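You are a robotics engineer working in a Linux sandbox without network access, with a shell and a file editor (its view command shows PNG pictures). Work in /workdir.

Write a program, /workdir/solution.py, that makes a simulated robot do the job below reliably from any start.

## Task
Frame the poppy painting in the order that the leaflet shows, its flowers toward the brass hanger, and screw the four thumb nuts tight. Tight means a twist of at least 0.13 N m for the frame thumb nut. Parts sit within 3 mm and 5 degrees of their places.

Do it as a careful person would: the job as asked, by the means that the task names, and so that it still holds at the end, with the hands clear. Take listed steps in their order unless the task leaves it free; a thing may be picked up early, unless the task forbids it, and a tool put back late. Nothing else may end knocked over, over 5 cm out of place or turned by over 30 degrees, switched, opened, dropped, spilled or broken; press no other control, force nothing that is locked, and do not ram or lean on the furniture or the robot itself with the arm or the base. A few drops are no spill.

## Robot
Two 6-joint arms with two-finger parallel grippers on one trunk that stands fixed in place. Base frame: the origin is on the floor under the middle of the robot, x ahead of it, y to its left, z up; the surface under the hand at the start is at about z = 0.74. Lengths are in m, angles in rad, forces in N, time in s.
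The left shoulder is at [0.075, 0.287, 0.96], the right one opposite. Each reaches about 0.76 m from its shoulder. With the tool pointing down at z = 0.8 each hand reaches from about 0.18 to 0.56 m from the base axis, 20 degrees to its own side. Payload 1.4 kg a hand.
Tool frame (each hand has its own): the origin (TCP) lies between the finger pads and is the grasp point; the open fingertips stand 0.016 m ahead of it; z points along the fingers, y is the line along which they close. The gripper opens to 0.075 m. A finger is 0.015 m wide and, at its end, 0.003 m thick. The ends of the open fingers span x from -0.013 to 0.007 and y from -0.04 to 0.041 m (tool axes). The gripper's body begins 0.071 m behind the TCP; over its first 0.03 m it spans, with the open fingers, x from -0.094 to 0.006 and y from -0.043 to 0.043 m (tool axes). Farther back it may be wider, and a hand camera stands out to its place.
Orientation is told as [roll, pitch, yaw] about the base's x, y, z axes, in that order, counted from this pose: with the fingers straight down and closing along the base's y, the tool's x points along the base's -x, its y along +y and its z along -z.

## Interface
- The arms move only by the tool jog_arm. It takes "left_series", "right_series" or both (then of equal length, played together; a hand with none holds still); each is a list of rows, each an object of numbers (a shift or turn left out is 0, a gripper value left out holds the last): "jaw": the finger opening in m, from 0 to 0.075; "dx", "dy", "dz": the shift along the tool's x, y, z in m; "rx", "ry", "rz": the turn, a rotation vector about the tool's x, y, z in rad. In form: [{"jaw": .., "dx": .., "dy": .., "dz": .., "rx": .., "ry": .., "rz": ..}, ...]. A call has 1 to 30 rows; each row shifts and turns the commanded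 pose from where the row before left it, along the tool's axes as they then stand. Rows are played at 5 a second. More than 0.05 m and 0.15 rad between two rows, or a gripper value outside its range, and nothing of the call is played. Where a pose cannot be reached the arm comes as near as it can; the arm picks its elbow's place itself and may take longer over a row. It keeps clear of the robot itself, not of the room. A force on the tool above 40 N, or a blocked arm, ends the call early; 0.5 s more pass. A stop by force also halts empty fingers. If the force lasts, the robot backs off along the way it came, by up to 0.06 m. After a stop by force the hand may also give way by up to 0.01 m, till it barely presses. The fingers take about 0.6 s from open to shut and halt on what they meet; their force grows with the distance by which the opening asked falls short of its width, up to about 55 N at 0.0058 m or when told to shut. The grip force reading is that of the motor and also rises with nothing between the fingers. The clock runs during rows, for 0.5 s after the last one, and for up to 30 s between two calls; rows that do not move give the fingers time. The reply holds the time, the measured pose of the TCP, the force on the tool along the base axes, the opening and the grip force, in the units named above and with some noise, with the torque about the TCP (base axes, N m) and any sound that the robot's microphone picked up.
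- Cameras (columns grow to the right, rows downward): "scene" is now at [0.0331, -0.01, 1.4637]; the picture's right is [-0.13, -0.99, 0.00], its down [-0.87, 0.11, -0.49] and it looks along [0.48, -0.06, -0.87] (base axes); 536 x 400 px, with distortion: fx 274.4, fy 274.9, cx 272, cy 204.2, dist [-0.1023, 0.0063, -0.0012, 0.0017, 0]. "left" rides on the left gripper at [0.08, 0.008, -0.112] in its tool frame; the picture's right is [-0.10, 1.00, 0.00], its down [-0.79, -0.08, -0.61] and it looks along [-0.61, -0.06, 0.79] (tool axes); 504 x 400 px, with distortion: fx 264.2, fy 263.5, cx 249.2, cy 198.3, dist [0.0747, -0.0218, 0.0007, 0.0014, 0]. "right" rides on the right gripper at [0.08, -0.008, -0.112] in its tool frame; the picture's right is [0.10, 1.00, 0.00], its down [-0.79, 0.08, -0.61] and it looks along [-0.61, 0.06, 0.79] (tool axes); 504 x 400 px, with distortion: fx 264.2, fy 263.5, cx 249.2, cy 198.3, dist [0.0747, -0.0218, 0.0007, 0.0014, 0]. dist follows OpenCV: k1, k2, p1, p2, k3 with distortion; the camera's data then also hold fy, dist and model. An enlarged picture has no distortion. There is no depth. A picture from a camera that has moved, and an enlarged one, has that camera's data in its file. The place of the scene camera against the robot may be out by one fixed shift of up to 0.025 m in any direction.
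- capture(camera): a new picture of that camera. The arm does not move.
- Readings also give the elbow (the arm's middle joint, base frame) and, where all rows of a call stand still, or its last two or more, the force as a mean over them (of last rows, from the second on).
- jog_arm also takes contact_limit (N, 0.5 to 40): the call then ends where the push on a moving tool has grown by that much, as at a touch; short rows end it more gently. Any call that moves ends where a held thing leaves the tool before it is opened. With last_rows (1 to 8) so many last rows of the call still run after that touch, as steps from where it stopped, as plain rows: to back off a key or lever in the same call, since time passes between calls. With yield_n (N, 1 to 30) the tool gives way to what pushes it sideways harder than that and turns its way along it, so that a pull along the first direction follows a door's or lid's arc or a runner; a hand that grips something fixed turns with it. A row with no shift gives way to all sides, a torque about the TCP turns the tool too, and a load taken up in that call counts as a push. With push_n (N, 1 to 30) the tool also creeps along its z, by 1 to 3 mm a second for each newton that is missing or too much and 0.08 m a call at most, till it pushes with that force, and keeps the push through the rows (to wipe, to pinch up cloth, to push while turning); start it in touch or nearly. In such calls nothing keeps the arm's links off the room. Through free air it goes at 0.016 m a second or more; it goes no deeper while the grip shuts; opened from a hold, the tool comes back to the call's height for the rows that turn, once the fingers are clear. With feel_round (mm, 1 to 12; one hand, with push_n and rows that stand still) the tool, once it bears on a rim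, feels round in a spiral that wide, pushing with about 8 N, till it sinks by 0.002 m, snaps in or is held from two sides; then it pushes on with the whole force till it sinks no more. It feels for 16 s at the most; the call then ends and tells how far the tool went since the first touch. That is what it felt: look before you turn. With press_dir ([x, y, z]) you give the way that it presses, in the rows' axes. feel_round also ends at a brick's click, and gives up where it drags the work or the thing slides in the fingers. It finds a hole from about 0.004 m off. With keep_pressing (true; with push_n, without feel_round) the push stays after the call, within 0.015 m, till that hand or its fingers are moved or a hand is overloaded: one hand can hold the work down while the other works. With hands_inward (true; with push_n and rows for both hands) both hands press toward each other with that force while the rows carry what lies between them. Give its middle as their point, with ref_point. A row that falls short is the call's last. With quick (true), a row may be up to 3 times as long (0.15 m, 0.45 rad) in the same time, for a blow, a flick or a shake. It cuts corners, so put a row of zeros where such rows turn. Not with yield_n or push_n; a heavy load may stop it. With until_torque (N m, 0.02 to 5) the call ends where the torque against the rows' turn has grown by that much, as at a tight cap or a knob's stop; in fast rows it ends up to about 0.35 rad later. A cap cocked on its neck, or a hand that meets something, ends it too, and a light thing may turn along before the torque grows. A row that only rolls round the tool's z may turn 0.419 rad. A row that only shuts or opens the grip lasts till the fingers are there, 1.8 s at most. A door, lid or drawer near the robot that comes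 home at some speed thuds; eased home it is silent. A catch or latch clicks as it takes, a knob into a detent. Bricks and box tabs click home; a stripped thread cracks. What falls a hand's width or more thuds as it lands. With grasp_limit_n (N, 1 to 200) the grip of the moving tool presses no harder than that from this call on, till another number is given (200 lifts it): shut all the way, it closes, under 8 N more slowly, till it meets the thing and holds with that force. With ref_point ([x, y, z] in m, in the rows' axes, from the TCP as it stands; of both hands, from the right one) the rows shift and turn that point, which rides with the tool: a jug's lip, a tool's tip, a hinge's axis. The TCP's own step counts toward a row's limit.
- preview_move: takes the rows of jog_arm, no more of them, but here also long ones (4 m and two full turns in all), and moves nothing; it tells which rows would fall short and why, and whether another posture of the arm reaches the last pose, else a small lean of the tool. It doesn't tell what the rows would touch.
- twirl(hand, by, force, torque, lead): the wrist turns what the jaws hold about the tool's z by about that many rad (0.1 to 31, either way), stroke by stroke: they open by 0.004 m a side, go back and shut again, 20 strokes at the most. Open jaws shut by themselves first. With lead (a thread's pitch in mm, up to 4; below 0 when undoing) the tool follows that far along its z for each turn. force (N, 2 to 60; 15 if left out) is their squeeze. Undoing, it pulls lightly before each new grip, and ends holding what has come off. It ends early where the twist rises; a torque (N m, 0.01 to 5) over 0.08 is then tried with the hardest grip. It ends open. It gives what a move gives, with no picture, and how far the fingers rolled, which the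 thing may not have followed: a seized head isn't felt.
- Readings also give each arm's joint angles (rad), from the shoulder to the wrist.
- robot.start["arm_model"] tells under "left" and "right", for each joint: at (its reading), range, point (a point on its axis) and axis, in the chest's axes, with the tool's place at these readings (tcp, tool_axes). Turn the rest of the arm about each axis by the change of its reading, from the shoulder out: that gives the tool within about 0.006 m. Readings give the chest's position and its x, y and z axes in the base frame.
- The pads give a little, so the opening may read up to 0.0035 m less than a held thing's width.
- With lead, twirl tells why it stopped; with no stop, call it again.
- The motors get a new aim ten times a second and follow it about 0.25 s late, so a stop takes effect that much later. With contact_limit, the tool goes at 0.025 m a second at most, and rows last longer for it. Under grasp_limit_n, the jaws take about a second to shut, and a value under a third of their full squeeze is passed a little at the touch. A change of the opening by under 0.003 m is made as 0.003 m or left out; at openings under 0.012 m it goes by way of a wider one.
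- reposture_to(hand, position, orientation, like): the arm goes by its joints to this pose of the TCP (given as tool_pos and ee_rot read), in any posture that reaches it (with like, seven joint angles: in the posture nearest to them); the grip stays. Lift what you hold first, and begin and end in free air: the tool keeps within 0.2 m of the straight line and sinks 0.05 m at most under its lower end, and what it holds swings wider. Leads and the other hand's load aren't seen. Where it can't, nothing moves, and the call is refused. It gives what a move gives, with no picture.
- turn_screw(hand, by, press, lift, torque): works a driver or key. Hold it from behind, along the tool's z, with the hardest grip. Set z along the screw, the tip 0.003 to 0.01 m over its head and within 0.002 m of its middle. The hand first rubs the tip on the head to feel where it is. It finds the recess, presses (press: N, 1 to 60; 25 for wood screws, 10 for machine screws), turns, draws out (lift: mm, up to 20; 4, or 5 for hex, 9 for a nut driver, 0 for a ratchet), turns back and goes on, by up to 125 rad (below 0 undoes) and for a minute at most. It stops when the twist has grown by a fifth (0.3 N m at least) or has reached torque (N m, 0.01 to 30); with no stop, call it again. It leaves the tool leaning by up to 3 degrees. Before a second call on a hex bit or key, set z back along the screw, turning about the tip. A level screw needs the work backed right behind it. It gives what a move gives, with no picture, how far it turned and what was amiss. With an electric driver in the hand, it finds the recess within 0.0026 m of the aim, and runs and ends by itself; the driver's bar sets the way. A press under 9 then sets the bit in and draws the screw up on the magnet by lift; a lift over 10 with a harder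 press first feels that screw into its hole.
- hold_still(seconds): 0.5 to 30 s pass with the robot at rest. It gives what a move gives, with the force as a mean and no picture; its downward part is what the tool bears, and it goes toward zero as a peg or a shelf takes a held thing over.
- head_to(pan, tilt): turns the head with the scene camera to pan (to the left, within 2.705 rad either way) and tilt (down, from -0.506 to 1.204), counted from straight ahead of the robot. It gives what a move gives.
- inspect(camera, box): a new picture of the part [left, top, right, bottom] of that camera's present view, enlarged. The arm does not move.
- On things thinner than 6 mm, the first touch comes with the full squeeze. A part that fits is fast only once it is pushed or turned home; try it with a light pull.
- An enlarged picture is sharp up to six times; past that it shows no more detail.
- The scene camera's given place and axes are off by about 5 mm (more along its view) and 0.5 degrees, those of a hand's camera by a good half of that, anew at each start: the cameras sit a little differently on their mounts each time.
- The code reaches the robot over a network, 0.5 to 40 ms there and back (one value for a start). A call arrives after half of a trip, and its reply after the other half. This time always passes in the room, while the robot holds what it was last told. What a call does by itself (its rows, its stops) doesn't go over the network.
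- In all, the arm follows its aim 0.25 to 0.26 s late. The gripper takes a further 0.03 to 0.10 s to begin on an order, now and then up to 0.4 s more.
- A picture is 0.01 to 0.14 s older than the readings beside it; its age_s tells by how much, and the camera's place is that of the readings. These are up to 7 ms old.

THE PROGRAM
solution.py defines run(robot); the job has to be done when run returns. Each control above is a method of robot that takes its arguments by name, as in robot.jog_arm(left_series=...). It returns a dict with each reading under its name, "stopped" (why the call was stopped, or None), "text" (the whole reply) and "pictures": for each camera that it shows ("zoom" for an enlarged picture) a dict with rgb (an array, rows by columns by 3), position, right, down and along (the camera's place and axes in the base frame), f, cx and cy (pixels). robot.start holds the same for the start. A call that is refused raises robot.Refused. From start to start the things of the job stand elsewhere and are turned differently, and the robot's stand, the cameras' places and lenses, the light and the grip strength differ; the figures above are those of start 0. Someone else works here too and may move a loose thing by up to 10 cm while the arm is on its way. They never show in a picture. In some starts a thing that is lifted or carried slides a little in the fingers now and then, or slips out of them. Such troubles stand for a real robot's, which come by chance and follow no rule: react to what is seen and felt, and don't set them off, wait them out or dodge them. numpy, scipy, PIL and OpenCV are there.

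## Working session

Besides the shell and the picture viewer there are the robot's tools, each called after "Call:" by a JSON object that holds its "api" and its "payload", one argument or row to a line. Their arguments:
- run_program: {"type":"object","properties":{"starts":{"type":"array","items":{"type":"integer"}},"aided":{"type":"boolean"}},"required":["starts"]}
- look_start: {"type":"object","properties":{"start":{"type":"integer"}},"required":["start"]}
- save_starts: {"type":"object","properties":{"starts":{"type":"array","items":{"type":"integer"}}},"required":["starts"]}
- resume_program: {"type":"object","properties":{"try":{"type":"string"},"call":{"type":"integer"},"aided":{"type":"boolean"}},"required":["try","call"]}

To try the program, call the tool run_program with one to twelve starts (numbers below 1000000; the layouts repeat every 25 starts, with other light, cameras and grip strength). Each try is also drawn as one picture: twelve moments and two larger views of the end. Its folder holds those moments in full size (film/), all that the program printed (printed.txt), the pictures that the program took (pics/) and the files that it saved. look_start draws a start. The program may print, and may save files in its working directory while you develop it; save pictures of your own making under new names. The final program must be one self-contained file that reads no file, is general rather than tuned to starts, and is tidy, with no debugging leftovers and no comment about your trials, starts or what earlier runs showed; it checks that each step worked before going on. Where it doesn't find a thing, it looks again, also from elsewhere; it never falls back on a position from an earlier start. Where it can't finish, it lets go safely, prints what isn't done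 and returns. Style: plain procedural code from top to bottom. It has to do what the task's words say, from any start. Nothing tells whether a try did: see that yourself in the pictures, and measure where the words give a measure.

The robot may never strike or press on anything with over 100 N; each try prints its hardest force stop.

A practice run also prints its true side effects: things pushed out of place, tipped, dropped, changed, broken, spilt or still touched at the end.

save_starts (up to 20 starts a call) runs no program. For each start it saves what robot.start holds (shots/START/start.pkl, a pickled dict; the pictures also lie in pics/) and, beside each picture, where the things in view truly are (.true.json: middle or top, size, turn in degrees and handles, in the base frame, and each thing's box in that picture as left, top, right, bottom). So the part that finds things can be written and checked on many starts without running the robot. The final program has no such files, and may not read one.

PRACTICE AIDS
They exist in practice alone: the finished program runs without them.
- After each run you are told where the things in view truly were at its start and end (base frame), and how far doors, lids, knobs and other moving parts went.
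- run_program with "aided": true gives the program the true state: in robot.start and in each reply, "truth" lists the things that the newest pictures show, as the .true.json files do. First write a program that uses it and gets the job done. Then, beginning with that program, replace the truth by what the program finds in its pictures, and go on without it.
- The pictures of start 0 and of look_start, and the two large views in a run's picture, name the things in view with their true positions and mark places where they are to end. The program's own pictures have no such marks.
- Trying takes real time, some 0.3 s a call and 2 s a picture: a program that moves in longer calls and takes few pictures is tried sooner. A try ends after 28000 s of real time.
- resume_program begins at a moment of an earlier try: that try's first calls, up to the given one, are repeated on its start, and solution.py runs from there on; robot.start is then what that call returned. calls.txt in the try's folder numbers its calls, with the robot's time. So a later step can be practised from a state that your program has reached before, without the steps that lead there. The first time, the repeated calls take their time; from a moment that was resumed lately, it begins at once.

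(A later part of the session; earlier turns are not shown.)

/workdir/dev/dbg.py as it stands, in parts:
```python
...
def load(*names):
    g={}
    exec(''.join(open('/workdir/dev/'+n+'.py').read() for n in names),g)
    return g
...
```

```bash
cd /workdir/dev; cat geo.py kin.py vis.py
```

```text
import itertools
from types import SimpleNamespace

import cv2
import numpy as np
from scipy.optimize import least_squares
from scipy.spatial.transform import Rotation

# ---------------------------------------------------------------- geometry

UP = np.array([0.0, 0.0, 1.0])
DOWN = np.diag([-1.0, 1.0, -1.0])
TABLE = 0.74
norm = np.linalg.norm


def turn(vector):
    return Rotation.from_rotvec(np.array(vector, float)).as_matrix()


def turn_of(R):
    return Rotation.from_matrix(R).as_rotvec()


def rx(a):
    return turn([a, 0, 0])


def ry(a):
    return turn([0, a, 0])


def rz(a):
    return turn([0, 0, a])


def wrap(a, period=2 * np.pi):
    return (a + period / 2) % period - period / 2


def pose(p=(0, 0, 0), R=None):
    T = np.eye(4)
    T[:3, 3] = p
    if R is not None:
        T[:3, :3] = R
    return T


def inv(T):
    return pose(-T[:3, :3].T @ T[:3, 3], T[:3, :3].T)


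def apply(T, X):
    return np.asarray(X, float) @ T[:3, :3].T + T[:3, 3]


def shifted(T, d):
    return pose(T[:3, 3] + d, T[:3, :3])


def about(point, R, d=0.0):
    """The motion that turns by R about a point and shifts by d."""
    point = np.asarray(point, float)
    return pose(point - R @ point + d, R)


def gap(A, B):
    """Shift and turn, in base axes, that lead from pose A to pose B."""
    return np.r_[B[:3, 3] - A[:3, 3], turn_of(B[:3, :3] @ A[:3, :3].T)]


def blend(A, B, s):
    d = gap(A, B) * s
    return pose(A[:3, 3] + d[:3], turn(d[3:]) @ A[:3, :3])


def yaw_of(T):
    return np.arctan2(T[1, 0], T[0, 0])


def tilt_of(T):
    return np.arccos(np.clip(T[2, 2], -1, 1))


def flat(x, y, z, yaw):
    return pose([x, y, z], rz(yaw))


# ---------------------------------------------------------------- the arms

SIDE = {'left': 1.0, 'right': -1.0}
LIMITS = np.array([[-2.583, 3.019], [-1.535, 2.059], [0.035, 3.054], [-1.535, 1.535], [0.035, 3.106], [-2.059, 2.059]])
UPPER, FORE, FORE_BEND = 0.264, np.hypot(0.06, 0.245), np.arctan2(0.06, 0.245)
WRIST_TO_TCP = np.array([0.044, 0.0, 0.1663])


def shoulder(hand):
    return np.array([0.06, 0.3 * SIDE[hand], 0.96])


def spin(axis, a):
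    c, s = np.cos(a), np.sin(a)
    if axis == 0:
        return np.array([[1, 0, 0], [0, c, -s], [0, s, c]])
    if axis == 1:
        return np.array([[c, 0, s], [0, 1, 0], [-s, 0, c]])
    return np.array([[c, -s, 0], [s, c, 0], [0, 0, 1]])


def chain(hand, q):
    """The tool's pose, and a point and the axis of each joint."""
    m = -SIDE[hand]
    R = spin(2, m * q[0])
    points, axes = [shoulder(hand)], [m * UP]
    p = points[0] + 0.02 * R[:, 0]
    for angle, link in zip(q[1:4], ([0, 0, UPPER], [-0.06, 0, 0.245], [0, 0, 0.074])):
        points.append(p)
        axes.append(R[:, 1])
        R = R @ spin(1, angle)
        p = p + R @ link
    axes.append(m * R[:, 0])
    R = R @ spin(0, m * (q[4] - np.pi / 2)) @ spin(2, m * q[5])
    return pose(p + R @ WRIST_TO_TCP, R), np.array(points + [p, p]), np.array(axes + [m * R[:, 2]])


def forward(hand, q):
    return chain(hand, q)[0]


def jacobian(hand, q):
    T, points, axes = chain(hand, q)
    return np.vstack([np.cross(axes, T[:3, 3] - points).T, axes.T])


def inverse(hand, T):
    """Joint angles for a tool pose, and how far they stay from the limits (below 0: out of reach)."""
    m = -SIDE[hand]
    wrist = T[:3, 3] - T[:3, :3] @ WRIST_TO_TCP - shoulder(hand)
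    swing = np.arctan2(wrist[1], wrist[0])
    L = spin(2, -swing) @ T[:3, :3]
    side = np.arccos(np.clip(m * L[1, 2], -1, 1))
    pitch = np.arctan2(L[0, 2], L[2, 2]) % (2 * np.pi)
    rest = (spin(1, pitch) @ spin(0, m * (side - np.pi / 2))).T @ L
    u, w = np.hypot(wrist[0], wrist[1]) - 0.02 - 0.074 * np.sin(pitch), wrist[2] - 0.074 * np.cos(pitch)
    d = np.hypot(u, w)
    elbow = np.arccos(np.clip((d * d - UPPER ** 2 - FORE ** 2) / (2 * UPPER * FORE), -1, 1))
    lean = np.arctan2(u, w) - np.arctan2(FORE * np.sin(elbow), UPPER + FORE * np.cos(elbow))
    q = np.array([m * swing, lean, elbow + FORE_BEND, pitch - lean - elbow - FORE_BEND, side,
                  m * np.arctan2(rest[1, 0], rest[0, 0])])
    return q, min((q - LIMITS[:, 0]).min(), (LIMITS[:, 1] - q).min(), 10 * (UPPER + FORE - d))


def tool_axes(heading, lean, roll=0.0):
    """Fingers that lean from straight down toward a heading; with no roll they close on a level line."""
    return spin(2, heading) @ spin(1, -lean) @ DOWN @ spin(2, roll)


def read_pose(reply, hand):
    return pose(reply[hand + '_tool_pos'], Rotation.from_euler('xyz', reply[hand + '_ee_rot']).as_matrix() @ DOWN)


# ---------------------------------------------------------------- the parts
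# Each part has x along its long side and its origin in the middle of its underside.

COLOURS = {
    'table': (165, 148, 104), 'board': (152, 112, 58), 'walnut': (88, 54, 37), 'red': (170, 48, 40),
    'cream': (205, 197, 165), 'gilt': (188, 138, 28), 'rail': (175, 130, 80), 'brass': (172, 122, 28),
    'glass': (88, 132, 102), 'hole': (45, 32, 14), 'unsure': (165, 148, 104)}
PAINT = {name: i for i, name in enumerate(COLOURS)}
LOG_COLOUR = np.log(np.array(list(COLOURS.values()), float))

SHEET_X, SHEET_Y = 0.075, 0.055
FRAME_X, FRAME_Y, FRAME_H = 0.096, 0.076, 0.012
WINDOW_X, WINDOW_Y = 0.068, 0.048
FLOOR_H, WALL_H, WALL_W, GAP_X, GAP_Y = 0.006, 0.021, 0.0199, 0.0221, 0.0192
STUD_X, STUD_Y, STUD_R, STUD_H = 0.0852, 0.0652, 0.0025, 0.043
REST_H = 0.014
NUT_R, NUT_H = 0.011, 0.013
BORDER = {'red': (0.021, 0.020), 'cream': (0.017, 0.016), 'gilt': (0.011, 0.011)}
THICK = {'painting': 0.003, 'red': 0.003, 'cream': 0.003, 'gilt': 0.003, 'pane': 0.002}
CORNERS = [(1, 1), (-1, 1), (-1, -1), (1, -1)]


def block(x0, x1, y0, y1, z0, z1, top, side=None):
    return [min(x0, x1), min(y0, y1), z0, max(x0, x1), max(y0, y1), z1, PAINT[top], PAINT[side or top]]


def ring(a, b, c, d, h, top, side=None):
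    return ([block(-a, a, s * d, s * b, 0, h, top, side) for s in (1, -1)]
            + [block(s * c, s * a, -d, d, 0, h, top, side) for s in (1, -1)])


def shape_of(kind):
    """Blocks and upright rods (x, y, radius, foot, top, paint) that make up a part."""
    blocks, rods = [], []
    if kind == 'back':
        blocks = [block(-FRAME_X, FRAME_X, -FRAME_Y, FRAME_Y, 0, FLOOR_H, 'board', 'unsure'),
                  block(-0.012, 0.012, FRAME_Y, FRAME_Y + 0.024, 0, 0.002, 'unsure')]
        for i, j in CORNERS:
            blocks.append(block(i * GAP_X, i * FRAME_X, j * (FRAME_Y - WALL_W), j * FRAME_Y, FLOOR_H, WALL_H, 'walnut'))
            blocks.append(block(i * (FRAME_X - WALL_W), i * FRAME_X, j * GAP_Y, j * FRAME_Y, FLOOR_H, WALL_H, 'walnut'))
            rods.append([i * STUD_X, j * STUD_Y, STUD_R, WALL_H, STUD_H - 0.001, PAINT['brass']])
    elif kind == 'frame':
        blocks = ring(FRAME_X, FRAME_Y, WINDOW_X, WINDOW_Y, FRAME_H, 'walnut')
    elif kind == 'painting':
        blocks = [block(-SHEET_X, SHEET_X, -SHEET_Y, SHEET_Y, 0, THICK[kind], 'cream', 'table')]
    elif kind == 'pane':
        blocks = ring(SHEET_X, SHEET_Y, SHEET_X - 0.0015, SHEET_Y - 0.0015, THICK[kind], 'glass')
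    elif kind in BORDER:
        blocks = ring(SHEET_X, SHEET_Y, SHEET_X - BORDER[kind][0], SHEET_Y - BORDER[kind][1], THICK[kind], kind,
                      'table')
    elif kind == 'rest':
        blocks = [block(s * 0.027, s * 0.043, -0.053, 0.053, 0, REST_H, 'rail') for s in (1, -1)]
        blocks.append(block(-0.027, 0.027, -0.008, 0.008, 0, 0.006, 'rail'))
    elif kind == 'nut':
        rods = [[0, 0, NUT_R, 0, NUT_H, PAINT['brass']], [0, 0, STUD_R, NUT_H - 0.0001, NUT_H + 0.0001, PAINT['hole']]]
    return np.array(blocks).reshape(-1, 8), np.array(rods).reshape(-1, 6)


def part(kind, T):
    blocks, rods = shape_of(kind)
    return {'kind': kind, 'T': T, 'blocks': blocks, 'rods': rods}


# ---------------------------------------------------------------- pictures

def view_of(picture):
    """A picture with its camera's pose as a matrix."""
    axes = np.column_stack([picture['right'], picture['down'], picture['along']])
    return {'rgb': np.asarray(picture['rgb'], np.float32), 'T': pose(picture['position'], turn(turn_of(axes))),
            'f': np.array([picture['f'], picture.get('fy', picture['f'])]),
            'c': np.array([picture['cx'], picture['cy']]) - PIXEL_MIDDLE, 'dist': picture.get('dist'), 'blind': None}


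PIXEL_MIDDLE = 0.0
GAMMA = 2.2


def bend(view, xy):
    if view['dist'] is None:
        return xy
    k1, k2, p1, p2, k3 = view['dist']
    x, y = xy[..., 0], xy[..., 1]
    r = np.minimum(x * x + y * y, 2.2)
    s = 1 + k1 * r + k2 * r * r + k3 * r ** 3
    return np.stack([x * s + 2 * p1 * x * y + p2 * (r + 2 * x * x), y * s + p1 * (r + 2 * y * y) + 2 * p2 * x * y], -1)


def project(view, X):
    d = apply(inv(view['T']), X)
    return bend(view, d[..., :2] / np.maximum(d[..., 2:], 1e-3)) * view['f'] + view['c']


def rays(view, uv):
    seen = (np.asarray(uv, float) - view['c']) / view['f']
    xy = seen
    for _ in range(0 if view['dist'] is None else 10):
        xy = xy + seen - bend(view, xy)
    d = np.concatenate([xy, np.ones_like(xy[..., :1])], -1) @ view['T'][:3, :3].T
    return d / norm(d, axis=-1, keepdims=True)


def on_level(view, uv, z):
    d, eye = rays(view, uv), view['T'][:3, 3]
    return eye + d * ((z - eye[2]) / d[..., 2:])


def in_view(view, uv, margin=0):
    size = np.array(view['rgb'].shape[1::-1])
    return ((uv >= margin) & (uv <= size - 1 - margin)).all(-1)


def sample(image, uv):
    maps = np.asarray(uv, np.float32).reshape(uv.shape[0], -1, 2)
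    out = cv2.remap(image, maps, None, cv2.INTER_LINEAR, borderMode=cv2.BORDER_REPLICATE)
    return out.reshape(uv.shape[:-1] + image.shape[2:])


def trace(things, eye, d):
    """Distance and paint of the first surface along each ray."""
    far = np.where(d[:, 2] < -1e-6, (TABLE - eye[2]) / np.minimum(d[:, 2], -1e-6), 9.0)
    paint = np.full(len(d), PAINT['table'])
    for thing in things:
        o, v = apply(inv(thing['T']), eye), d @ thing['T'][:3, :3] + 1e-12
        for b in thing['blocks']:
            t0, t1 = (b[:3] - o) / v, (b[3:6] - o) / v
            enter = np.minimum(t0, t1)
            t = enter.max(1)
            hit = (t <= np.maximum(t0, t1).min(1)) & (t > 0) & (t < far)
            far = np.where(hit, t, far)
            paint = np.where(hit, np.where(enter.argmax(1) == 2, b[6], b[7]), paint)
        for x, y, r, z0, z1, colour in thing['rods']:
            a, e = (v[:, :2] ** 2).sum(1), o[:2] - [x, y]
            mid = -(v[:, :2] @ e) / a
            square = mid ** 2 - (e @ e - r * r) / a
            half = np.sqrt(np.maximum(square, 0))
            t0, t1 = (z0 - o[2]) / v[:, 2], (z1 - o[2]) / v[:, 2]
            t = np.maximum(mid - half, np.minimum(t0, t1))
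            hit = (square > 0) & (t <= np.minimum(mid + half, np.maximum(t0, t1))) & (t > 0) & (t < far)
            far, paint = np.where(hit, t, far), np.where(hit, colour, paint)
    return far, paint.astype(int)


def edge_points(thing, eye, step):
    """Points on all edges of a part, and the edges' directions, in the part's own axes."""
    points, along = [], []

    def line(a, b):
        n = max(1, int(norm(b - a) / step))
        points.append(a + (b - a) * ((np.arange(n) + 0.5) / n)[:, None])
        along.append(np.tile((b - a) / norm(b - a), (n, 1)))

    for b in thing['blocks']:
        for k in range(3):
            if b[3 + k] - b[k] < 0.004:
                continue
            for i in (0, 3):
                for j in (0, 3):
                    a = b[:3].copy()
                    a[(k + 1) % 3], a[(k + 2) % 3] = b[(k + 1) % 3 + i], b[(k + 2) % 3 + j]
                    line(a, a + np.eye(3)[k] * (b[3 + k] - b[k]))
    o = apply(inv(thing['T']), eye)
    for x, y, r, z0, z1, _ in thing['rods']:
        a = np.linspace(0, 2 * np.pi, max(12, int(4 * np.pi * r / step)), endpoint=False)
        for z in (z0, z1) if z1 - z0 > 0.001 else (z1,):
            points.append(np.column_stack([x + r * np.cos(a), y + r * np.sin(a), z + 0 * a]))
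            along.append(np.column_stack([-np.sin(a), np.cos(a), 0 * a]))
        reach = np.hypot(o[0] - x, o[1] - y)
        if z1 - z0 > 0.001 and reach > r:
            for s in (1, -1):
                a = np.arctan2(o[1] - y, o[0] - x) + s * np.arccos(r / reach)
                foot = np.array([x + r * np.cos(a), y + r * np.sin(a), z0])
                line(foot, foot + UP * (z1 - z0))
    return np.vstack(points), np.vstack(along)


def outline(view, movers, others, spacing=5.0):
    """The visible edges between unlike colours: points, picture normals and expected colour steps."""
    eye = view['T'][:3, 3]
    X, tangent = [], []
    for thing in movers:
        step = spacing * max(norm(thing['T'][:3, 3] - eye), 0.1) / view['f'][0]
        points, along = edge_points(thing, eye, max(step, 0.0008))
        X.append(apply(thing['T'], points))
        tangent.append(along @ thing['T'][:3, :3].T)
    X, tangent = np.vstack(X), np.vstack(tangent)
    uv = project(view, X)
    t = project(view, X + 1e-4 * tangent) - uv
    depth = (X - eye) @ view['T'][:3, 2]
    keep = in_view(view, uv, -25) & (depth > 0.03) & (norm(t, axis=1) * depth > 0.3e-4 * view['f'][0])
    X, uv, t, depth = X[keep], uv[keep], t[keep], depth[keep]
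    n = t[:, ::-1] * [1, -1] / norm(t, axis=1, keepdims=True)
    things, distance = movers + others, norm(X - eye, axis=1)
    far0, paint0 = trace(things, eye, rays(view, uv - 0.15 * n))
    far1, paint1 = trace(things, eye, rays(view, uv + 0.15 * n))
    step = LOG_COLOUR[paint1] - LOG_COLOUR[paint0]
    keep = (np.abs(np.minimum(far0, far1) - distance) < 0.001 + depth / view['f'][0]) & (norm(step, axis=1) > 0.3)
    keep &= (paint0 != PAINT['unsure']) & (paint1 != PAINT['unsure'])
    return X[keep], n[keep], step[keep]


def likeness(change, step):
    """How well changes of log colour match the expected steps. Shadows count little at coloured edges."""
    hue = norm(step - step.mean(-1, keepdims=True), axis=-1, keepdims=True)
    drop = np.where(hue > 0.6 * np.abs(step.sum(-1, keepdims=True)) / 3 ** 0.5, 0.85, 0.0)
    step, change = step - drop * step.mean(-1, keepdims=True), change - drop * change.mean(-1, keepdims=True)
    size = norm(step, axis=-1)
    signal = (change * step).sum(-1) / size
    stray = np.sqrt(np.maximum((change ** 2).sum(-1) - signal ** 2, 0))
    return np.clip((signal - stray) / np.minimum(size, 1.0), 0, None)


def find_edges(view, X, n, step, reach):
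    """Offset of the best matching edge from each point, its strength, and whether the point can be seen."""
    offsets = np.arange(-reach - 3, reach + 4)
    line = project(view, X)[:, None] + offsets[:, None] * n[:, None]
    side = n[:, None, ::-1] * [1, -1]
    colour = sum(sample(view['rgb'], line + k * side) for k in (-1, 0, 1)) / 3 + 4
    usable = in_view(view, line, 1)
    if view['blind'] is not None:
        usable &= sample(view['blind'], line) < 0.1
    usable = usable[:, 5:-1] & usable[:, 1:-5] & usable[:, 3:-3]
    wide = likeness(np.log(colour[:, 5:-1] / colour[:, 1:-5]), step[:, None]) * usable
    narrow = likeness(np.log(colour[:, 4:-2] / colour[:, 2:-4]), step[:, None])
    offsets = offsets[3:-3]
    best = (np.minimum(wide, 0.8) * np.sqrt(narrow) * np.exp(-0.7 * (offsets / reach) ** 2)).argmax(1)
    rows = np.arange(len(X))
    light = (colour[rows[:, None], best[:, None] + np.arange(7)] / 100) ** GAMMA
    rise = np.diff(light, axis=1)
    whole = rise[:, 1:5].sum(1)
    weights = np.maximum(np.einsum('nkc,nc->nk', rise, whole), 0) * [0.3, 1, 1, 1, 1, 0.3]
    weights = (weights / (weights.max(1, keepdims=True) + 1e-12)) ** 2 + 1e-9
    found = offsets[best] + weights @ (np.arange(6) - 2.5) / weights.sum(1)
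    return found, wide[rows, best], usable[:, reach]


def pixel_slopes(view, X, n):
    """How each point's picture moves along its normal when the point shifts."""
    uv = project(view, X)
    return np.column_stack([((project(view, X + 1e-5 * e) - uv) * n).sum(1) / 1e-5 for e in np.eye(3)])


def align(views, movers, others, pivot, spread, reaches=(8, 5, 3, 2, 2)):
    """The rigid motion about a pivot that lays the movers' outline on the pictures.

    spread gives how far each of the six parts of the motion may be expected to go. Returns the motion,
    the share of the outline that was found, the number of points found and the motion's covariance.
    """
    prior = np.diag(1 / np.asarray(spread, float) ** 2) if np.ndim(spread) == 1 else np.linalg.inv(spread)
    x, share, count, information = np.zeros(6), 0.0, 0, prior
    for reach in reaches:
        motion = about(pivot, turn(x[3:]), x[:3])
        moved = [dict(thing, T=motion @ thing['T']) for thing in movers]
        J, offset, weight, seen, scale = [], [], [], [], []
        for view in views:
            X, n, step = outline(view, moved, others)
            if len(X):
                found, strength, usable = find_edges(view, X, n, step, reach)
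                g = pixel_slopes(view, X, n)
                J.append(np.hstack([g, np.cross(X - pivot - x[:3], g)]))
                offset.append(found)
                weight.append(np.minimum(strength, 0.7) / 0.7 * (strength > 0.2))
                seen.append(usable)
                scale.append(np.full(len(X), max(1.0, view['f'][0] / 900)))
        if not J:
            break
        J, offset, weight, seen, scale = map(np.concatenate, (J, offset, weight, seen, scale))
        dx = np.zeros(6)
        for width in (reach, 0.6 * reach, 0.4 * reach, 0.3 * reach, 0.3 * reach):
            w = weight / (1 + ((offset - J @ dx) / (width * scale)) ** 2) ** 2 / scale ** 2
            information = J.T @ (J * w[:, None]) + prior
            dx = np.linalg.solve(information, J.T @ (w * offset) - prior @ x)
        good = (weight > 0) & (np.abs(offset - J @ dx) < 0.9 * scale)
        share, count = (good & seen).sum() / max(seen.sum(), 1), int(good.sum())
        x = np.r_[x[:3] + dx[:3], turn_of(turn(dx[3:]) @ turn(x[3:]))]
    return about(pivot, turn(x[3:]), x[:3]), share, count, np.linalg.inv(information)


def best_motion(view, movers, others, pivot, motions, blur):
    """Out of many rigid motions (rows of shift and turn), the one whose outline fits the picture best."""
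    X, n, step = outline(view, movers, others)
    if len(X) < 8:
        return np.eye(4), 0.0
    pick = np.unique(np.linspace(0, len(X) - 1, 220).astype(int))
    X, n, step = X[pick] - pivot, n[pick], step[pick]
    image = np.log(cv2.GaussianBlur(view['rgb'], (0, 0), blur / 2) + 4)
    scores = []
    for chunk in np.array_split(motions, len(motions) // 1500 + 1):
        R = Rotation.from_rotvec(chunk[:, 3:]).as_matrix()
        uv = project(view, X @ R.transpose(0, 2, 1) + pivot + chunk[:, None, :3])
        change = sample(image, uv + blur * n) - sample(image, uv - blur * n)
        strength = np.minimum(likeness(change, step) / 0.7, 1) * in_view(view, uv)
        if view['blind'] is not None:
            strength *= sample(view['blind'], uv + blur * n) + sample(view['blind'], uv - blur * n) < 0.5
        scores.append(strength.mean(1))
    scores = np.concatenate(scores)
    best = motions[scores.argmax()]
    return about(pivot, turn(best[3:]), best[:3]), scores.max()


def lattice(*spans):
    """All combinations of six (extent, step) ranges."""
    axes = [np.arange(-int(extent / step), int(extent / step) + 1) * step for extent, step in spans]
    return np.stack(np.meshgrid(*axes, indexing='ij'), -1).reshape(-1, len(spans))
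```

```bash
cd /workdir/dev; cat ctl.py trail.py aided.py exp5.py mk.sh
```

```text
# ---------------------------------------------------------------- where the hands truly are
# The readings come from the motors. Each arm's joint offsets, sag and the shift of its base are learnt
# from what its camera sees of the parts.

W = SimpleNamespace(robot=None, arms={}, parts={}, scene=None)
PLAY = np.radians(0.2)
LAG = np.radians([0.33, 0.75, 0.55, 0.35, 0.42, 0.35])
MODEL_MEAN = np.r_[np.zeros(6), 0.002, 0.002, 0.003, 0.003, np.zeros(5), PLAY]
MODEL_SPREAD = np.r_[0.01, 0.02, 0.02, 0.05, 0.04, 0.05, 0.001, 0.002, 0.01, 0.01, 0.015, 0.015, 0.008, 0.005, 0.005, 0.001]
FINGERTIP = np.array([0.004, 0.0022, 0.0168])
OPEN = 0.075


def new_arm(reply, hand):
    q = np.delete(reply[hand + '_joint angles'], 2)
    camera = inv(read_pose(reply, hand)) @ view_of(reply['pictures'][hand])['T']
    return SimpleNamespace(q=q, aim=q.copy(), goal=q.copy(), way=np.zeros(6), bias=np.zeros(6), slack=0.0, jaw=OPEN,
                           force=np.zeros(3), model=MODEL_MEAN.copy(), notes=[], fix=np.eye(4), camera=camera, load=None)


def note_readings(reply):
    for hand, arm in W.arms.items():
        q = np.delete(reply[hand + '_joint angles'], 2)
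        J = jacobian(hand, q) * np.array([1, 1, 1, 0.3, 0.3, 0.3])[:, None]
        miss = gap(forward(hand, q), read_pose(reply, hand)) * [1, 1, 1, 0.3, 0.3, 0.3]
        q = q + np.linalg.solve(J.T @ J + 0.003 * np.eye(6), J.T @ miss)
        arm.slack = np.clip(arm.slack - (q[0] - arm.q[0]) / PLAY, -1, 1)
        arm.q, arm.jaw = q, reply[hand + '_gripper_width']
        arm.force = np.array(reply[hand + '_contact_force'])
    return reply


def joint_errors(hand, q, slack, model):
    T, points, axes = chain(hand, q)
    weights = [((points[1] + points[2]) / 2, 12, 1), ((points[2] + points[3]) / 2, 10, 2), (points[4], 7, 3),
               (apply(T, [-0.03, 0, -0.1]), 7, 4)]
    torque = np.zeros(6)
    for place, weight, last in weights:
        arms = place - points[:last + 1]
        torque[:last + 1] += weight * (arms[:, 0] * axes[:last + 1, 1] - arms[:, 1] * axes[:last + 1, 0])
    return model[:6] + np.r_[model[15] * slack, model[6:10] * torque[1:5], 0]


def base_error(hand, model):
    return about(shoulder(hand), turn([model[13], model[14], 0]), model[10:13])


def modelled(hand, q, slack, model):
    return base_error(hand, model) @ forward(hand, q + joint_errors(hand, q, slack, model))


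def tool(hand):
    """The best knowledge of the tool's true pose."""
    arm = W.arms[hand]
    return arm.fix @ modelled(hand, arm.q, arm.slack, arm.model)


def joints_for(hand, T, slack=0.0):
    """The readings at which the tool truly has this pose, and their margin to the limits."""
    arm = W.arms[hand]
    true, margin = inverse(hand, inv(arm.fix @ base_error(hand, arm.model)) @ T)
    q = true - joint_errors(hand, true - arm.model[:6], slack, arm.model)
    return q, min(margin, (q - LIMITS[:, 0]).min(), (LIMITS[:, 1] - q).min(), 0.5 * (q[2] - FORE_BEND - 0.05))


def learn(hand, seen, covariance):
    """Take in a sighting of the tool's true pose, with its covariance about the TCP."""
    arm = W.arms[hand]
    floor = np.diag(np.array([0.0007] * 3 + [0.002] * 3) ** 2)
    note = (arm.q.copy(), arm.slack, seen, np.linalg.cholesky(np.linalg.inv(covariance + floor)).T)
    if all(np.abs(note[0] - old[0]).max() > 0.12 for old in arm.notes) and len(arm.notes) < 24:
        arm.notes.append(note)

        def misses(x):
            model = MODEL_MEAN + x * MODEL_SPREAD
            return np.concatenate([x] + [w @ gap(modelled(hand, q, slack, model), T) for q, slack, T, w in arm.notes])

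        fit = least_squares(misses, (arm.model - MODEL_MEAN) / MODEL_SPREAD, loss='soft_l1', f_scale=2.5, max_nfev=4)
        arm.model = MODEL_MEAN + fit.x * MODEL_SPREAD
    arm.fix = seen @ inv(modelled(hand, arm.q, arm.slack, arm.model))


# ---------------------------------------------------------------- looking with the hands

def finger_mask(view, T, jaw):
    """The part of a hand camera's picture that the gripper covers."""
    mask = np.zeros(view['rgb'].shape[:2], np.uint8)
    solids = [[[x, y, z] for x in (0.008, -0.09) for y in (-0.062, 0.062) for z in (-0.066, -0.1)]]
    for s in (1, -1):
        slices = [(0.0185, -0.005, 0.004), (-0.01, -0.018, 0.0115), (-0.05, -0.05, 0.03), (-0.071, -0.085, 0.03)]
        rings = [[[x, s * (jaw / 2 + y), z] for x in (back, 0.006) for y in (-0.001, thick)] for z, back, thick in slices]
        solids += [a + b for a, b in zip(rings, rings[1:])]
    for solid in solids:
        corners = np.clip(project(view, apply(T, solid)), -4000, 4000)
        cv2.fillConvexPoly(mask, cv2.convexHull(corners.astype(np.int32)), 1)
    return cv2.dilate(mask, np.ones((3, 3))).astype(np.float32)


def hand_view(hand, picture):
    arm, T = W.arms[hand], tool(hand)
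    view = dict(view_of(picture), T=T @ arm.camera)
    view['blind'] = finger_mask(view, T, arm.jaw)
    return view


def capture(hand):
    return hand_view(hand, W.robot.capture(camera=hand)['pictures'][hand])


def enlarge(camera, view, points, margin=0.1):
    """An enlarged picture of the part of a camera's whole view that holds the points."""
    uv, size = project(view, points), np.array(view['rgb'].shape[1::-1])
    low, high = np.clip(uv.min(0), 0, size), np.clip(uv.max(0), 0, size)
    half = size * np.clip(((high - low) / size).max() * (0.5 + margin), 1 / 12, 0.5)
    middle = np.clip((low + high) / 2, half, size - half)
    box = [int(a) for a in np.r_[middle - half, middle + half]]
    picture = W.robot.inspect(camera=camera, box=box)['pictures']['zoom']
    return dict(view_of(picture), T=view['T']) if camera == 'scene' else hand_view(camera, picture)


def find_fingertips(hand, views):
    """Correct the camera's place on the hand by where the open fingertips stand in its pictures."""
    arm = W.arms[hand]
    view = dict(views[0], T=arm.camera, rgb=np.max([v['rgb'] for v in views], 0))
    across, along = np.meshgrid(np.arange(0.024, 0.056, 0.0002), np.arange(0.034, -0.014, -0.0002))
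    A, b = np.eye(3) * 0.005, np.zeros(3)
    for s in (1, -1):
        plane = np.stack([np.full_like(across, FINGERTIP[0]), s * across, along], -1)
        light = sample(view['rgb'], project(view, plane)).mean(2) ** GAMMA
        dark = light < (np.percentile(light, 3) + np.percentile(light, 50)) / 2
        _, labels = cv2.connectedComponents(dark.astype(np.uint8))
        finger = labels == np.bincount(labels[-1][labels[-1] > 0], minlength=1).argmax()
        top = np.nonzero(finger.any(1))[0].min()
        seen = np.array([FINGERTIP[0], s * across[top:top + 12][finger[top:top + 12]].mean(), along[top, 0]])
        miss = FINGERTIP * [1, s, 1] + [0, s * arm.jaw / 2, 0] - seen
        if norm(miss) > 0.016:
            return False
        ray = (seen - arm.camera[:3, 3]) / norm(seen - arm.camera[:3, 3])
        A, b = A + np.eye(3) - np.outer(ray, ray), b + miss - ray * (ray @ miss)
    shift = np.linalg.solve(A, b)
    arm.camera = shifted(arm.camera, shift)
    return shift


def scenery(but=()):
    return [thing for name, thing in W.parts.items() if name not in but]


def carry_loads():
    for hand, arm in W.arms.items():
        if arm.load:
            W.parts[arm.load[0]]['T'] = tool(hand) @ arm.load[1]


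def locate(hand, views, names=None, wide=0.0):
    """Find the hand's true pose from the named parts in its pictures. Returns whether they were seen."""
    arm = W.arms[hand]
    carry_loads()
    held = [a.load[0] for a in W.arms.values() if a.load]
    names = [n for n in names or W.parts if n not in held and W.parts[n]['kind'] != 'rest']
    movers, others = [W.parts[n] for n in names], scenery(names)
    T = tool(hand)
    views = [dict(view, T=T @ arm.camera) for view in views]
    eye = views[0]['T']

    def shift_hand(motion):
        for view in views:
            view['T'] = inv(motion) @ view['T']
        if arm.load:
            W.parts[arm.load[0]]['T'] = inv(motion) @ W.parts[arm.load[0]]['T']
        return inv(motion) @ T

    if wide:
        turns = lattice((0, 1), (0, 1), (0, 1), (wide, 0.013), (wide, 0.013), (wide * 0.8, 0.03))
        turns[:, 3:] = turns[:, 3:] @ eye[:3, :3].T
        T = shift_hand(best_motion(views[0], movers, others, eye[:3, 3], turns, 3)[0])
        motion = align(views[:1], movers, others, T[:3, 3], [0.02] * 3 + [0.05] * 3, (14, 10, 6))[0]
        T = shift_hand(motion)
    spread = [0.003] * 3 + ([0.02] * 3 if wide else [0.006] * 3)
    if len(views) > 1:
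        T = shift_hand(align(views[:1], movers, others, T[:3, 3], spread, (7, 4))[0])
    motion, share, count, covariance = align(views, movers, others, T[:3, 3], spread, (7, 4, 3, 2))
    T = shift_hand(motion)
    seen = share > 0.5 and count > 30
    trail('locate', hand, share=share, count=count, off=gap(tool(hand), T) * 1000, views=views, things=(movers, others))
    if seen:
        learn(hand, T, covariance)
    carry_loads()
    return seen


# ---------------------------------------------------------------- moving

def row_between(A, B):
    D = inv(A) @ B
    return dict(zip(('dx', 'dy', 'dz', 'rx', 'ry', 'rz'), np.r_[D[:3, 3], turn_of(D[:3, :3])].tolist()))


def play(hand, aims, jaw=None, **options):
    """Send the arm through joint aims, one row each. Returns why it was stopped, or None."""
    arm = W.arms[hand]
    for first in range(0, len(aims), 30):
        chunk = [arm.aim] + list(aims[first:first + 30])
        poses = [forward(hand, q) for q in chunk]
        rows = [row_between(a, b) for a, b in zip(poses, poses[1:])]
        if jaw is not None:
            for row, width in zip(rows, np.broadcast_to(jaw, len(aims))[first:]):
                row['jaw'] = float(width)
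        reply = note_readings(W.robot.jog_arm(**{hand + '_series': rows}, **options))
        arm.aim = chunk[-1]
        if reply['stopped']:
            trail('stopped', hand, why=reply['stopped'])
            forget_aim(hand)
            break
    carry_loads()
    return reply['stopped']


def forget_aim(hand):
    arm = W.arms[hand]
    arm.aim, arm.goal, arm.way, arm.bias = arm.q.copy(), arm.q.copy(), np.zeros(6), np.zeros(6)


def follow(hand, path, jaw=None, **options):
    """Lead the joints along a path of readings, each aimed ahead by what its friction holds it back."""
    arm = W.arms[hand]
    aims, mark = [], arm.goal.copy()
    for q in path:
        moving = np.abs(q - mark) > 0.002
        arm.way, mark = np.where(moving, np.sign(q - mark), arm.way), np.where(moving, q, mark)
        aim, last = q + arm.bias + LAG * arm.way, aims[-1] if aims else arm.aim
        step = gap(forward(hand, last), forward(hand, aim))
        count = int(max(norm(step[:3]) / 0.045, norm(step[3:]) / 0.135)) + 1
        aims += [last + (aim - last) * (k + 1) / count for k in range(count)]
    arm.goal = path[-1]
    if np.ndim(jaw):
        jaw = np.interp(np.linspace(0, 1, len(aims)), np.linspace(0, 1, len(jaw)), jaw)
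    return play(hand, aims, jaw, **options)


def slack_at(hand, T):
    """Which side of its play the first joint will be on once the tool has gone to this pose."""
    arm = W.arms[hand]
    return np.clip(arm.slack - (joints_for(hand, T, arm.slack)[0][0] - arm.q[0]) / PLAY * 0.8, -1, 1)


def through(hand, poses, jaw=None, **options):
    """Move the tool through true poses, one row each."""
    slack = slack_at(hand, poses[-1])
    return follow(hand, [joints_for(hand, T, slack)[0] for T in poses], jaw, **options)


def line(hand, T, step=0.02, jaw=None, **options):
    """Move the tool straight to a true pose."""
    arm = W.arms[hand]
    start = arm.fix @ modelled(hand, arm.goal, arm.slack, arm.model)
    d = gap(start, T)
    count = int(max(norm(d[:3]) / step, norm(d[3:]) / (4 * step))) + 1
    return through(hand, [blend(start, T, (k + 1) / count) for k in range(count)], jaw, **options)


def settle(hand, T, near=0.0006, point=(0, 0, 0), angle=0.008, tries=10):
    """Correct the aims until a point of the tool has truly come within near of its goal."""
    arm = W.arms[hand]
    for attempt in range(tries + 1):
        now = tool(hand)
        miss = np.r_[apply(T, point) - apply(now, point), gap(now, T)[3:]]
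        if norm(miss[:3]) < near and norm(miss[3:]) < angle or attempt == tries:
            break
        J = jacobian(hand, arm.q)
        J[:3] += np.cross(J[3:].T, now[:3, :3] @ np.array(point, float)).T
        scale = np.array([1 / near] * 3 + [1 / angle] * 3)
        J, miss = J * scale[:, None], miss * scale
        plans = []
        for size in (1, 2, 3, 4, 6):
            for chosen in map(list, itertools.combinations(range(6), size)):
                step = np.zeros(6)
                step[chosen] = np.linalg.solve(J[:, chosen].T @ J[:, chosen] + 2000 * np.eye(size), J[:, chosen].T @ miss)
                jumps = np.where(step * arm.way < 0, 0.0022, 0.0015) * (step != 0)
                plans.append((((miss - J @ step) ** 2).sum() + 0.5 * ((J * jumps) ** 2).sum(), step))
        step = min(plans, key=lambda plan: plan[0])[1]
        way = np.where(step != 0, np.sign(step), arm.way)
        push = step + 0.85 * LAG * (way - arm.way)
        push[0] += way[0] * arm.model[15] * (1 + way[0] * arm.slack) * (step[0] != 0)
        arm.way = way
        if play(hand, [arm.aim + push]):
            break
    arm.goal = joints_for(hand, T, arm.slack)[0]
    arm.bias = np.clip(arm.aim - arm.goal - LAG * arm.way, -0.03, 0.03)
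    trail('settle', hand, tries=attempt, miss=gap(tool(hand), T) * 1000)
    return attempt < tries


def set_jaw(hand, width, rows=2, **options):
    return play(hand, [W.arms[hand].aim] * rows, width, **options)


def swing(hand, q, jaw=None, pace=0.035):
    """Go to these readings by the joints."""
    arm = W.arms[hand]
    poses = [forward(hand, arm.goal + (q - arm.goal) * s) for s in np.linspace(0, 1, 9)]
    length = sum(max(norm(gap(a, b)[:3]), 0.33 * norm(gap(a, b)[3:])) for a, b in zip(poses, poses[1:]))
    count = int(length / pace) + 2
    ease = np.arange(1, count + 1) / count
    arm.bias = arm.bias * 0.5
    return follow(hand, [arm.goal + (q - arm.goal) * s for s in 0.6 * ease + 0.4 * ease ** 2 * (3 - 2 * ease)], jaw)


import pickle, time
_T=dict(n=0,t0=time.time(),log=open('trail.txt','w'))
np.set_printoptions(precision=2,suppress=True,linewidth=220)
def _draw(view,things,others):
    im=np.clip(view['rgb'],0,255).astype(np.uint8)[:,:,::-1].copy()
    if view['blind'] is not None:
        cs,_=cv2.findContours((view['blind']>0).astype(np.uint8),cv2.RETR_LIST,cv2.CHAIN_APPROX_NONE); cv2.drawContours(im,cs,-1,(255,128,0),1)
    if things:
        X,n,step=outline(view,things,others)
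        if len(X):
            f,st,us=find_edges(view,X,n,step,3)
            for uv,a,b,c in zip(project(view,X),f,st,us):
                if c: cv2.circle(im,tuple(np.round(uv*16).astype(int).tolist()),14,(0,255,0) if b>0.2 and abs(a)<0.9*max(1,view['f'][0]/900) else (0,0,255),-1,cv2.LINE_AA,4)
    return im
def trail(tag,*a,views=None,things=None,**k):
    s=f"[{_T.get('calls',0)} {_T.get('clock',0):.0f}s {time.time()-_T['t0']:.0f}r] {tag} "+' '.join(str(x) for x in a)+' '+' '.join(f'{n}={round(float(v),4) if isinstance(v,(float,np.floating)) else v}' for n,v in k.items())
    if views is not None:
        _T['n']+=1; s+=f" pic={_T['n']}"
        ims=[_draw(v,*(things or ([],[]))) for v in views]; H=max(i.shape[0] for i in ims)
        cv2.imwrite(f"v{_T['n']:03d}.jpg",np.hstack([cv2.copyMakeBorder(i,0,H-i.shape[0],0,0,0) for i in ims]))
    _T['log'].write(s+'\n'); _T['log'].flush()
class Spy:
    def __init__(s,r): s._r=r; s.start=r.start; s.Refused=r.Refused
    def __getattr__(s,n):
        f=getattr(s._r,n)
        def call(**k):
            r=f(**k); _T['calls']=_T.get('calls',0)+1; _T['clock']=r.get('clock',_T.get('clock',0)); _T['last']=r
            if r.get('truth') is not None: _T['truth']=r['truth']
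            if 'sound' in r['text'] or 'heard' in r['text']: trail('SOUND',[l for l in r['text'].split('\n') if 'sound' in l or 'heard' in l])
            return r
        return call
def truth(*names):
    for t in _T.get('truth',[]):
        if any(n in t['name'] for n in names): trail('TRUE',t['name'],t['centre'],t['yaw'],'tilt',t['tilt'],t['foot_top_z'])
def snap(tag,X,half=0.08,hand=None):
    cam=hand or 'scene'
    v=capture(hand) if hand else W.scene
    z=enlarge(cam,v,np.array(X)+np.array([[half,half,0],[-half,-half,0],[half,-half,0],[-half,half,0]]))
    trail('snap',tag,views=[v,z] if hand else [z])

KIND={'frame back':'back','poppy painting':'painting','red window mount':'red','cream window mount':'cream','gilt slip':'gilt','acrylic pane':'pane','walnut frame':'frame','frame thumb nut':'nut'}
PARK={'left':pose([0.17,0.36,1.03],rz(0.3)@DOWN),'right':pose([0.16,-0.45,1.02],rz(-0.8)@DOWN)}
def park(h): swing(h,inverse(h,PARK[h])[0],OPEN)
def aided_start(robot,hands=('right',)):
    W.robot=robot=Spy(robot)
    W.arms={h:new_arm(robot.start,h) for h in SIDE}
    for h in SIDE: park(h)
    r=robot.capture(camera='scene'); W.scene=view_of(r['pictures']['scene']); k=0
    for t in r['truth']:
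        if t['name'] in KIND:
            kind=name=KIND[t['name']]; T=flat(t['centre'][0],t['centre'][1],0.754 if kind in THICK else 0.74,np.radians(t['yaw']))
            if kind=='back': T=T@pose([0,-0.012,0])
            if kind=='nut': name=f'nut{k}'; k+=1
            W.parts[name]=part(kind,T)
            if kind in THICK: W.parts[name+' rest']=part('rest',shifted(T,[0,0,-0.014]))
    vs=[enlarge('scene',W.scene,np.array([[0.45,y+.22,.75],[0.45,y-.22,.75]]),0) for y in (0.3,-0.15)]
    mv=[t for t in scenery() if t['kind']!='rest']; ot=[t for t in scenery() if t['kind']=='rest']
    def mv_cam(M):
        W.scene['T']=inv(M)@W.scene['T']
        for v in vs: v['T']=W.scene['T']
    C=W.scene['T'][:3,3]
    mv_cam(best_motion(vs[1],mv,ot,C,lattice((.03,.003),(.03,.003),(.03,.01),(0,1),(0,1),(0,1)),4)[0])
    for it in range(2):
        mv_cam(align(vs,mv,ot,C,[.03]*3+[.01]*3,(14,8,5,3) if it==0 else (3,2))[0])
        for n,t in W.parts.items():
            if t['kind']!='rest': t['T']=align(vs,[t],scenery([n]),t['T'][:3,3],[.003,.003,1e-6,1e-6,1e-6,.02],(5,3,2))[0]@t['T']
    for h in hands:
        s=SIDE[h]; views=[]; qs=[]
        for x,y,hd,lean,roll in [(0.40,0.2,0,0.2,0),(0.42,0.08,-0.9,0.55,0.0),(0.34,0.12,0.2,0.1,-0.9),(0.48,0.2,0.1,0.6,0.6)]:
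            T=pose([x,y*s,0.90],tool_axes(hd*s,lean,roll*s)); swing(h,inverse(h,T)[0],OPEN); set_jaw(h,OPEN,1)
            views.append(capture(h)); a=W.arms[h]; qs.append((a.q.copy(),a.slack))
        trail('tips',h,find_fingertips(h,views)*1000)
        now=(a.q,a.slack)
        for i,(v,(a.q,a.slack)) in enumerate(zip(views,qs)):
            a.fix=np.eye(4); locate(h,[hand_view(h,dict(rgb=v['rgb'],position=[0,0,0],right=[1,0,0],down=[0,1,0],along=[0,0,1],f=v['f'][0],fy=v['f'][1],cx=v['c'][0],cy=v['c'][1],dist=v['dist']))],wide=0.16 if i==0 else 0.09)
        trail('model',np.degrees(a.model[:6]),a.model[6:]*1000)
        if h!=hands[-1]: park(h)
def goto(h,T,jaw=None):
    q,m=joints_for(h,T); trail('goto',h,T[:3,3]*1000,margin=m); W.arms[h].fix=np.eye(4); swing(h,joints_for(h,T)[0],jaw)
def run(robot):
    aided_start(robot); h='right'; rng=np.random.default_rng(0)
    for k in range(6):
        T=pose([rng.uniform(.33,.46),rng.uniform(-.25,-.05),0.83],tool_axes(rng.uniform(-.5,.9),rng.uniform(0,.5)))
        goto(h,T); trail('arrived',gap(tool(h),T)*1000); settle(h,T)
        for i in range(2):
            locate(h,[capture(h)]); settle(h,T)
        T=shifted(T,[0,0,-0.02]); line(h,T,0.005); trail('down',gap(tool(h),T)*1000); locate(h,[capture(h)])
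    a=W.arms[h]; trail('model',np.degrees(a.model[:6]),a.model[6:]*1000)
#!/bin/bash
cd /workdir/dev; for f in "$@"; do cat $f.py; done > ../solution.py; python3 -m py_compile ../solution.py
```

View /workdir/start0/pics/000_scene.png

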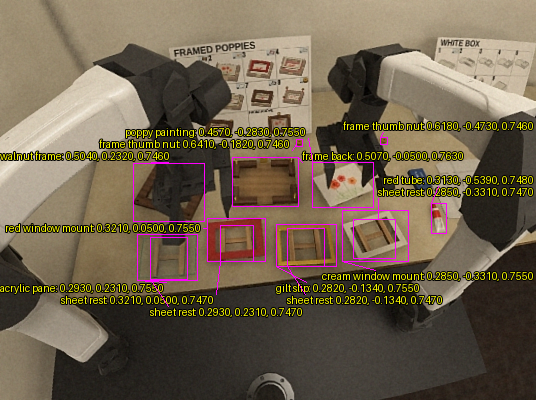

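```bash
cd /workdir; ls runs/009_start1 | head -50; ls runs/009_start1/film; python3 - <<'E'
import json,glob
for s in range(25):
    t=json.load(open(glob.glob(f'shots/{s}/pics/*scene.true.json')[0]))
    if isinstance(t,dict): t=t.get('things',t)
    o={}
    nuts=[]
    for x in t:
        if x['name']=='frame thumb nut': nuts.append(tuple(round(v,2) for v in x['centre'][:2]))
        else: o[x['name']]=(round(x['centre'][0],2),round(x['centre'][1],2),round(x['yaw']))
    print(s,'back',o.get('frame back'),'frame',o.get('walnut frame'),'paint',o.get('poppy painting'),'pane',o.get('acrylic pane'),'nuts',nuts)
E
```

```text
calls.txt
film
film.png
pics
printed.txt
solution.py
trail.txt
v001.jpg
v002.jpg
v003.jpg
v004.jpg
v005.jpg
v006.jpg
v007.jpg
v008.jpg
v009.jpg
v010.jpg
v011.jpg
v012.jpg
v013.jpg
v014.jpg
v015.jpg
v016.jpg
v017.jpg
v018.jpg
v019.jpg
v020.jpg
v021.jpg
v022.jpg
00_0s.png
01_9s.png
02_28s.png
03_39s.png
04_50s.png
05_61s.png
06_77s.png
07_88s.png
08_99s.png
09_110s.png
10_130s.png
11_144s.png
0 back (0.51, -0.05, -95) frame (0.5, 0.23, 67) paint (0.46, -0.28, -73) pane (0.29, 0.23, -92) nuts [(0.62, -0.47), (0.64, -0.18), (0.6, -0.32)]Traceback (most recent call last):
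  File "<stdin>", line 9, in <module>
KeyError: 'yaw'
```

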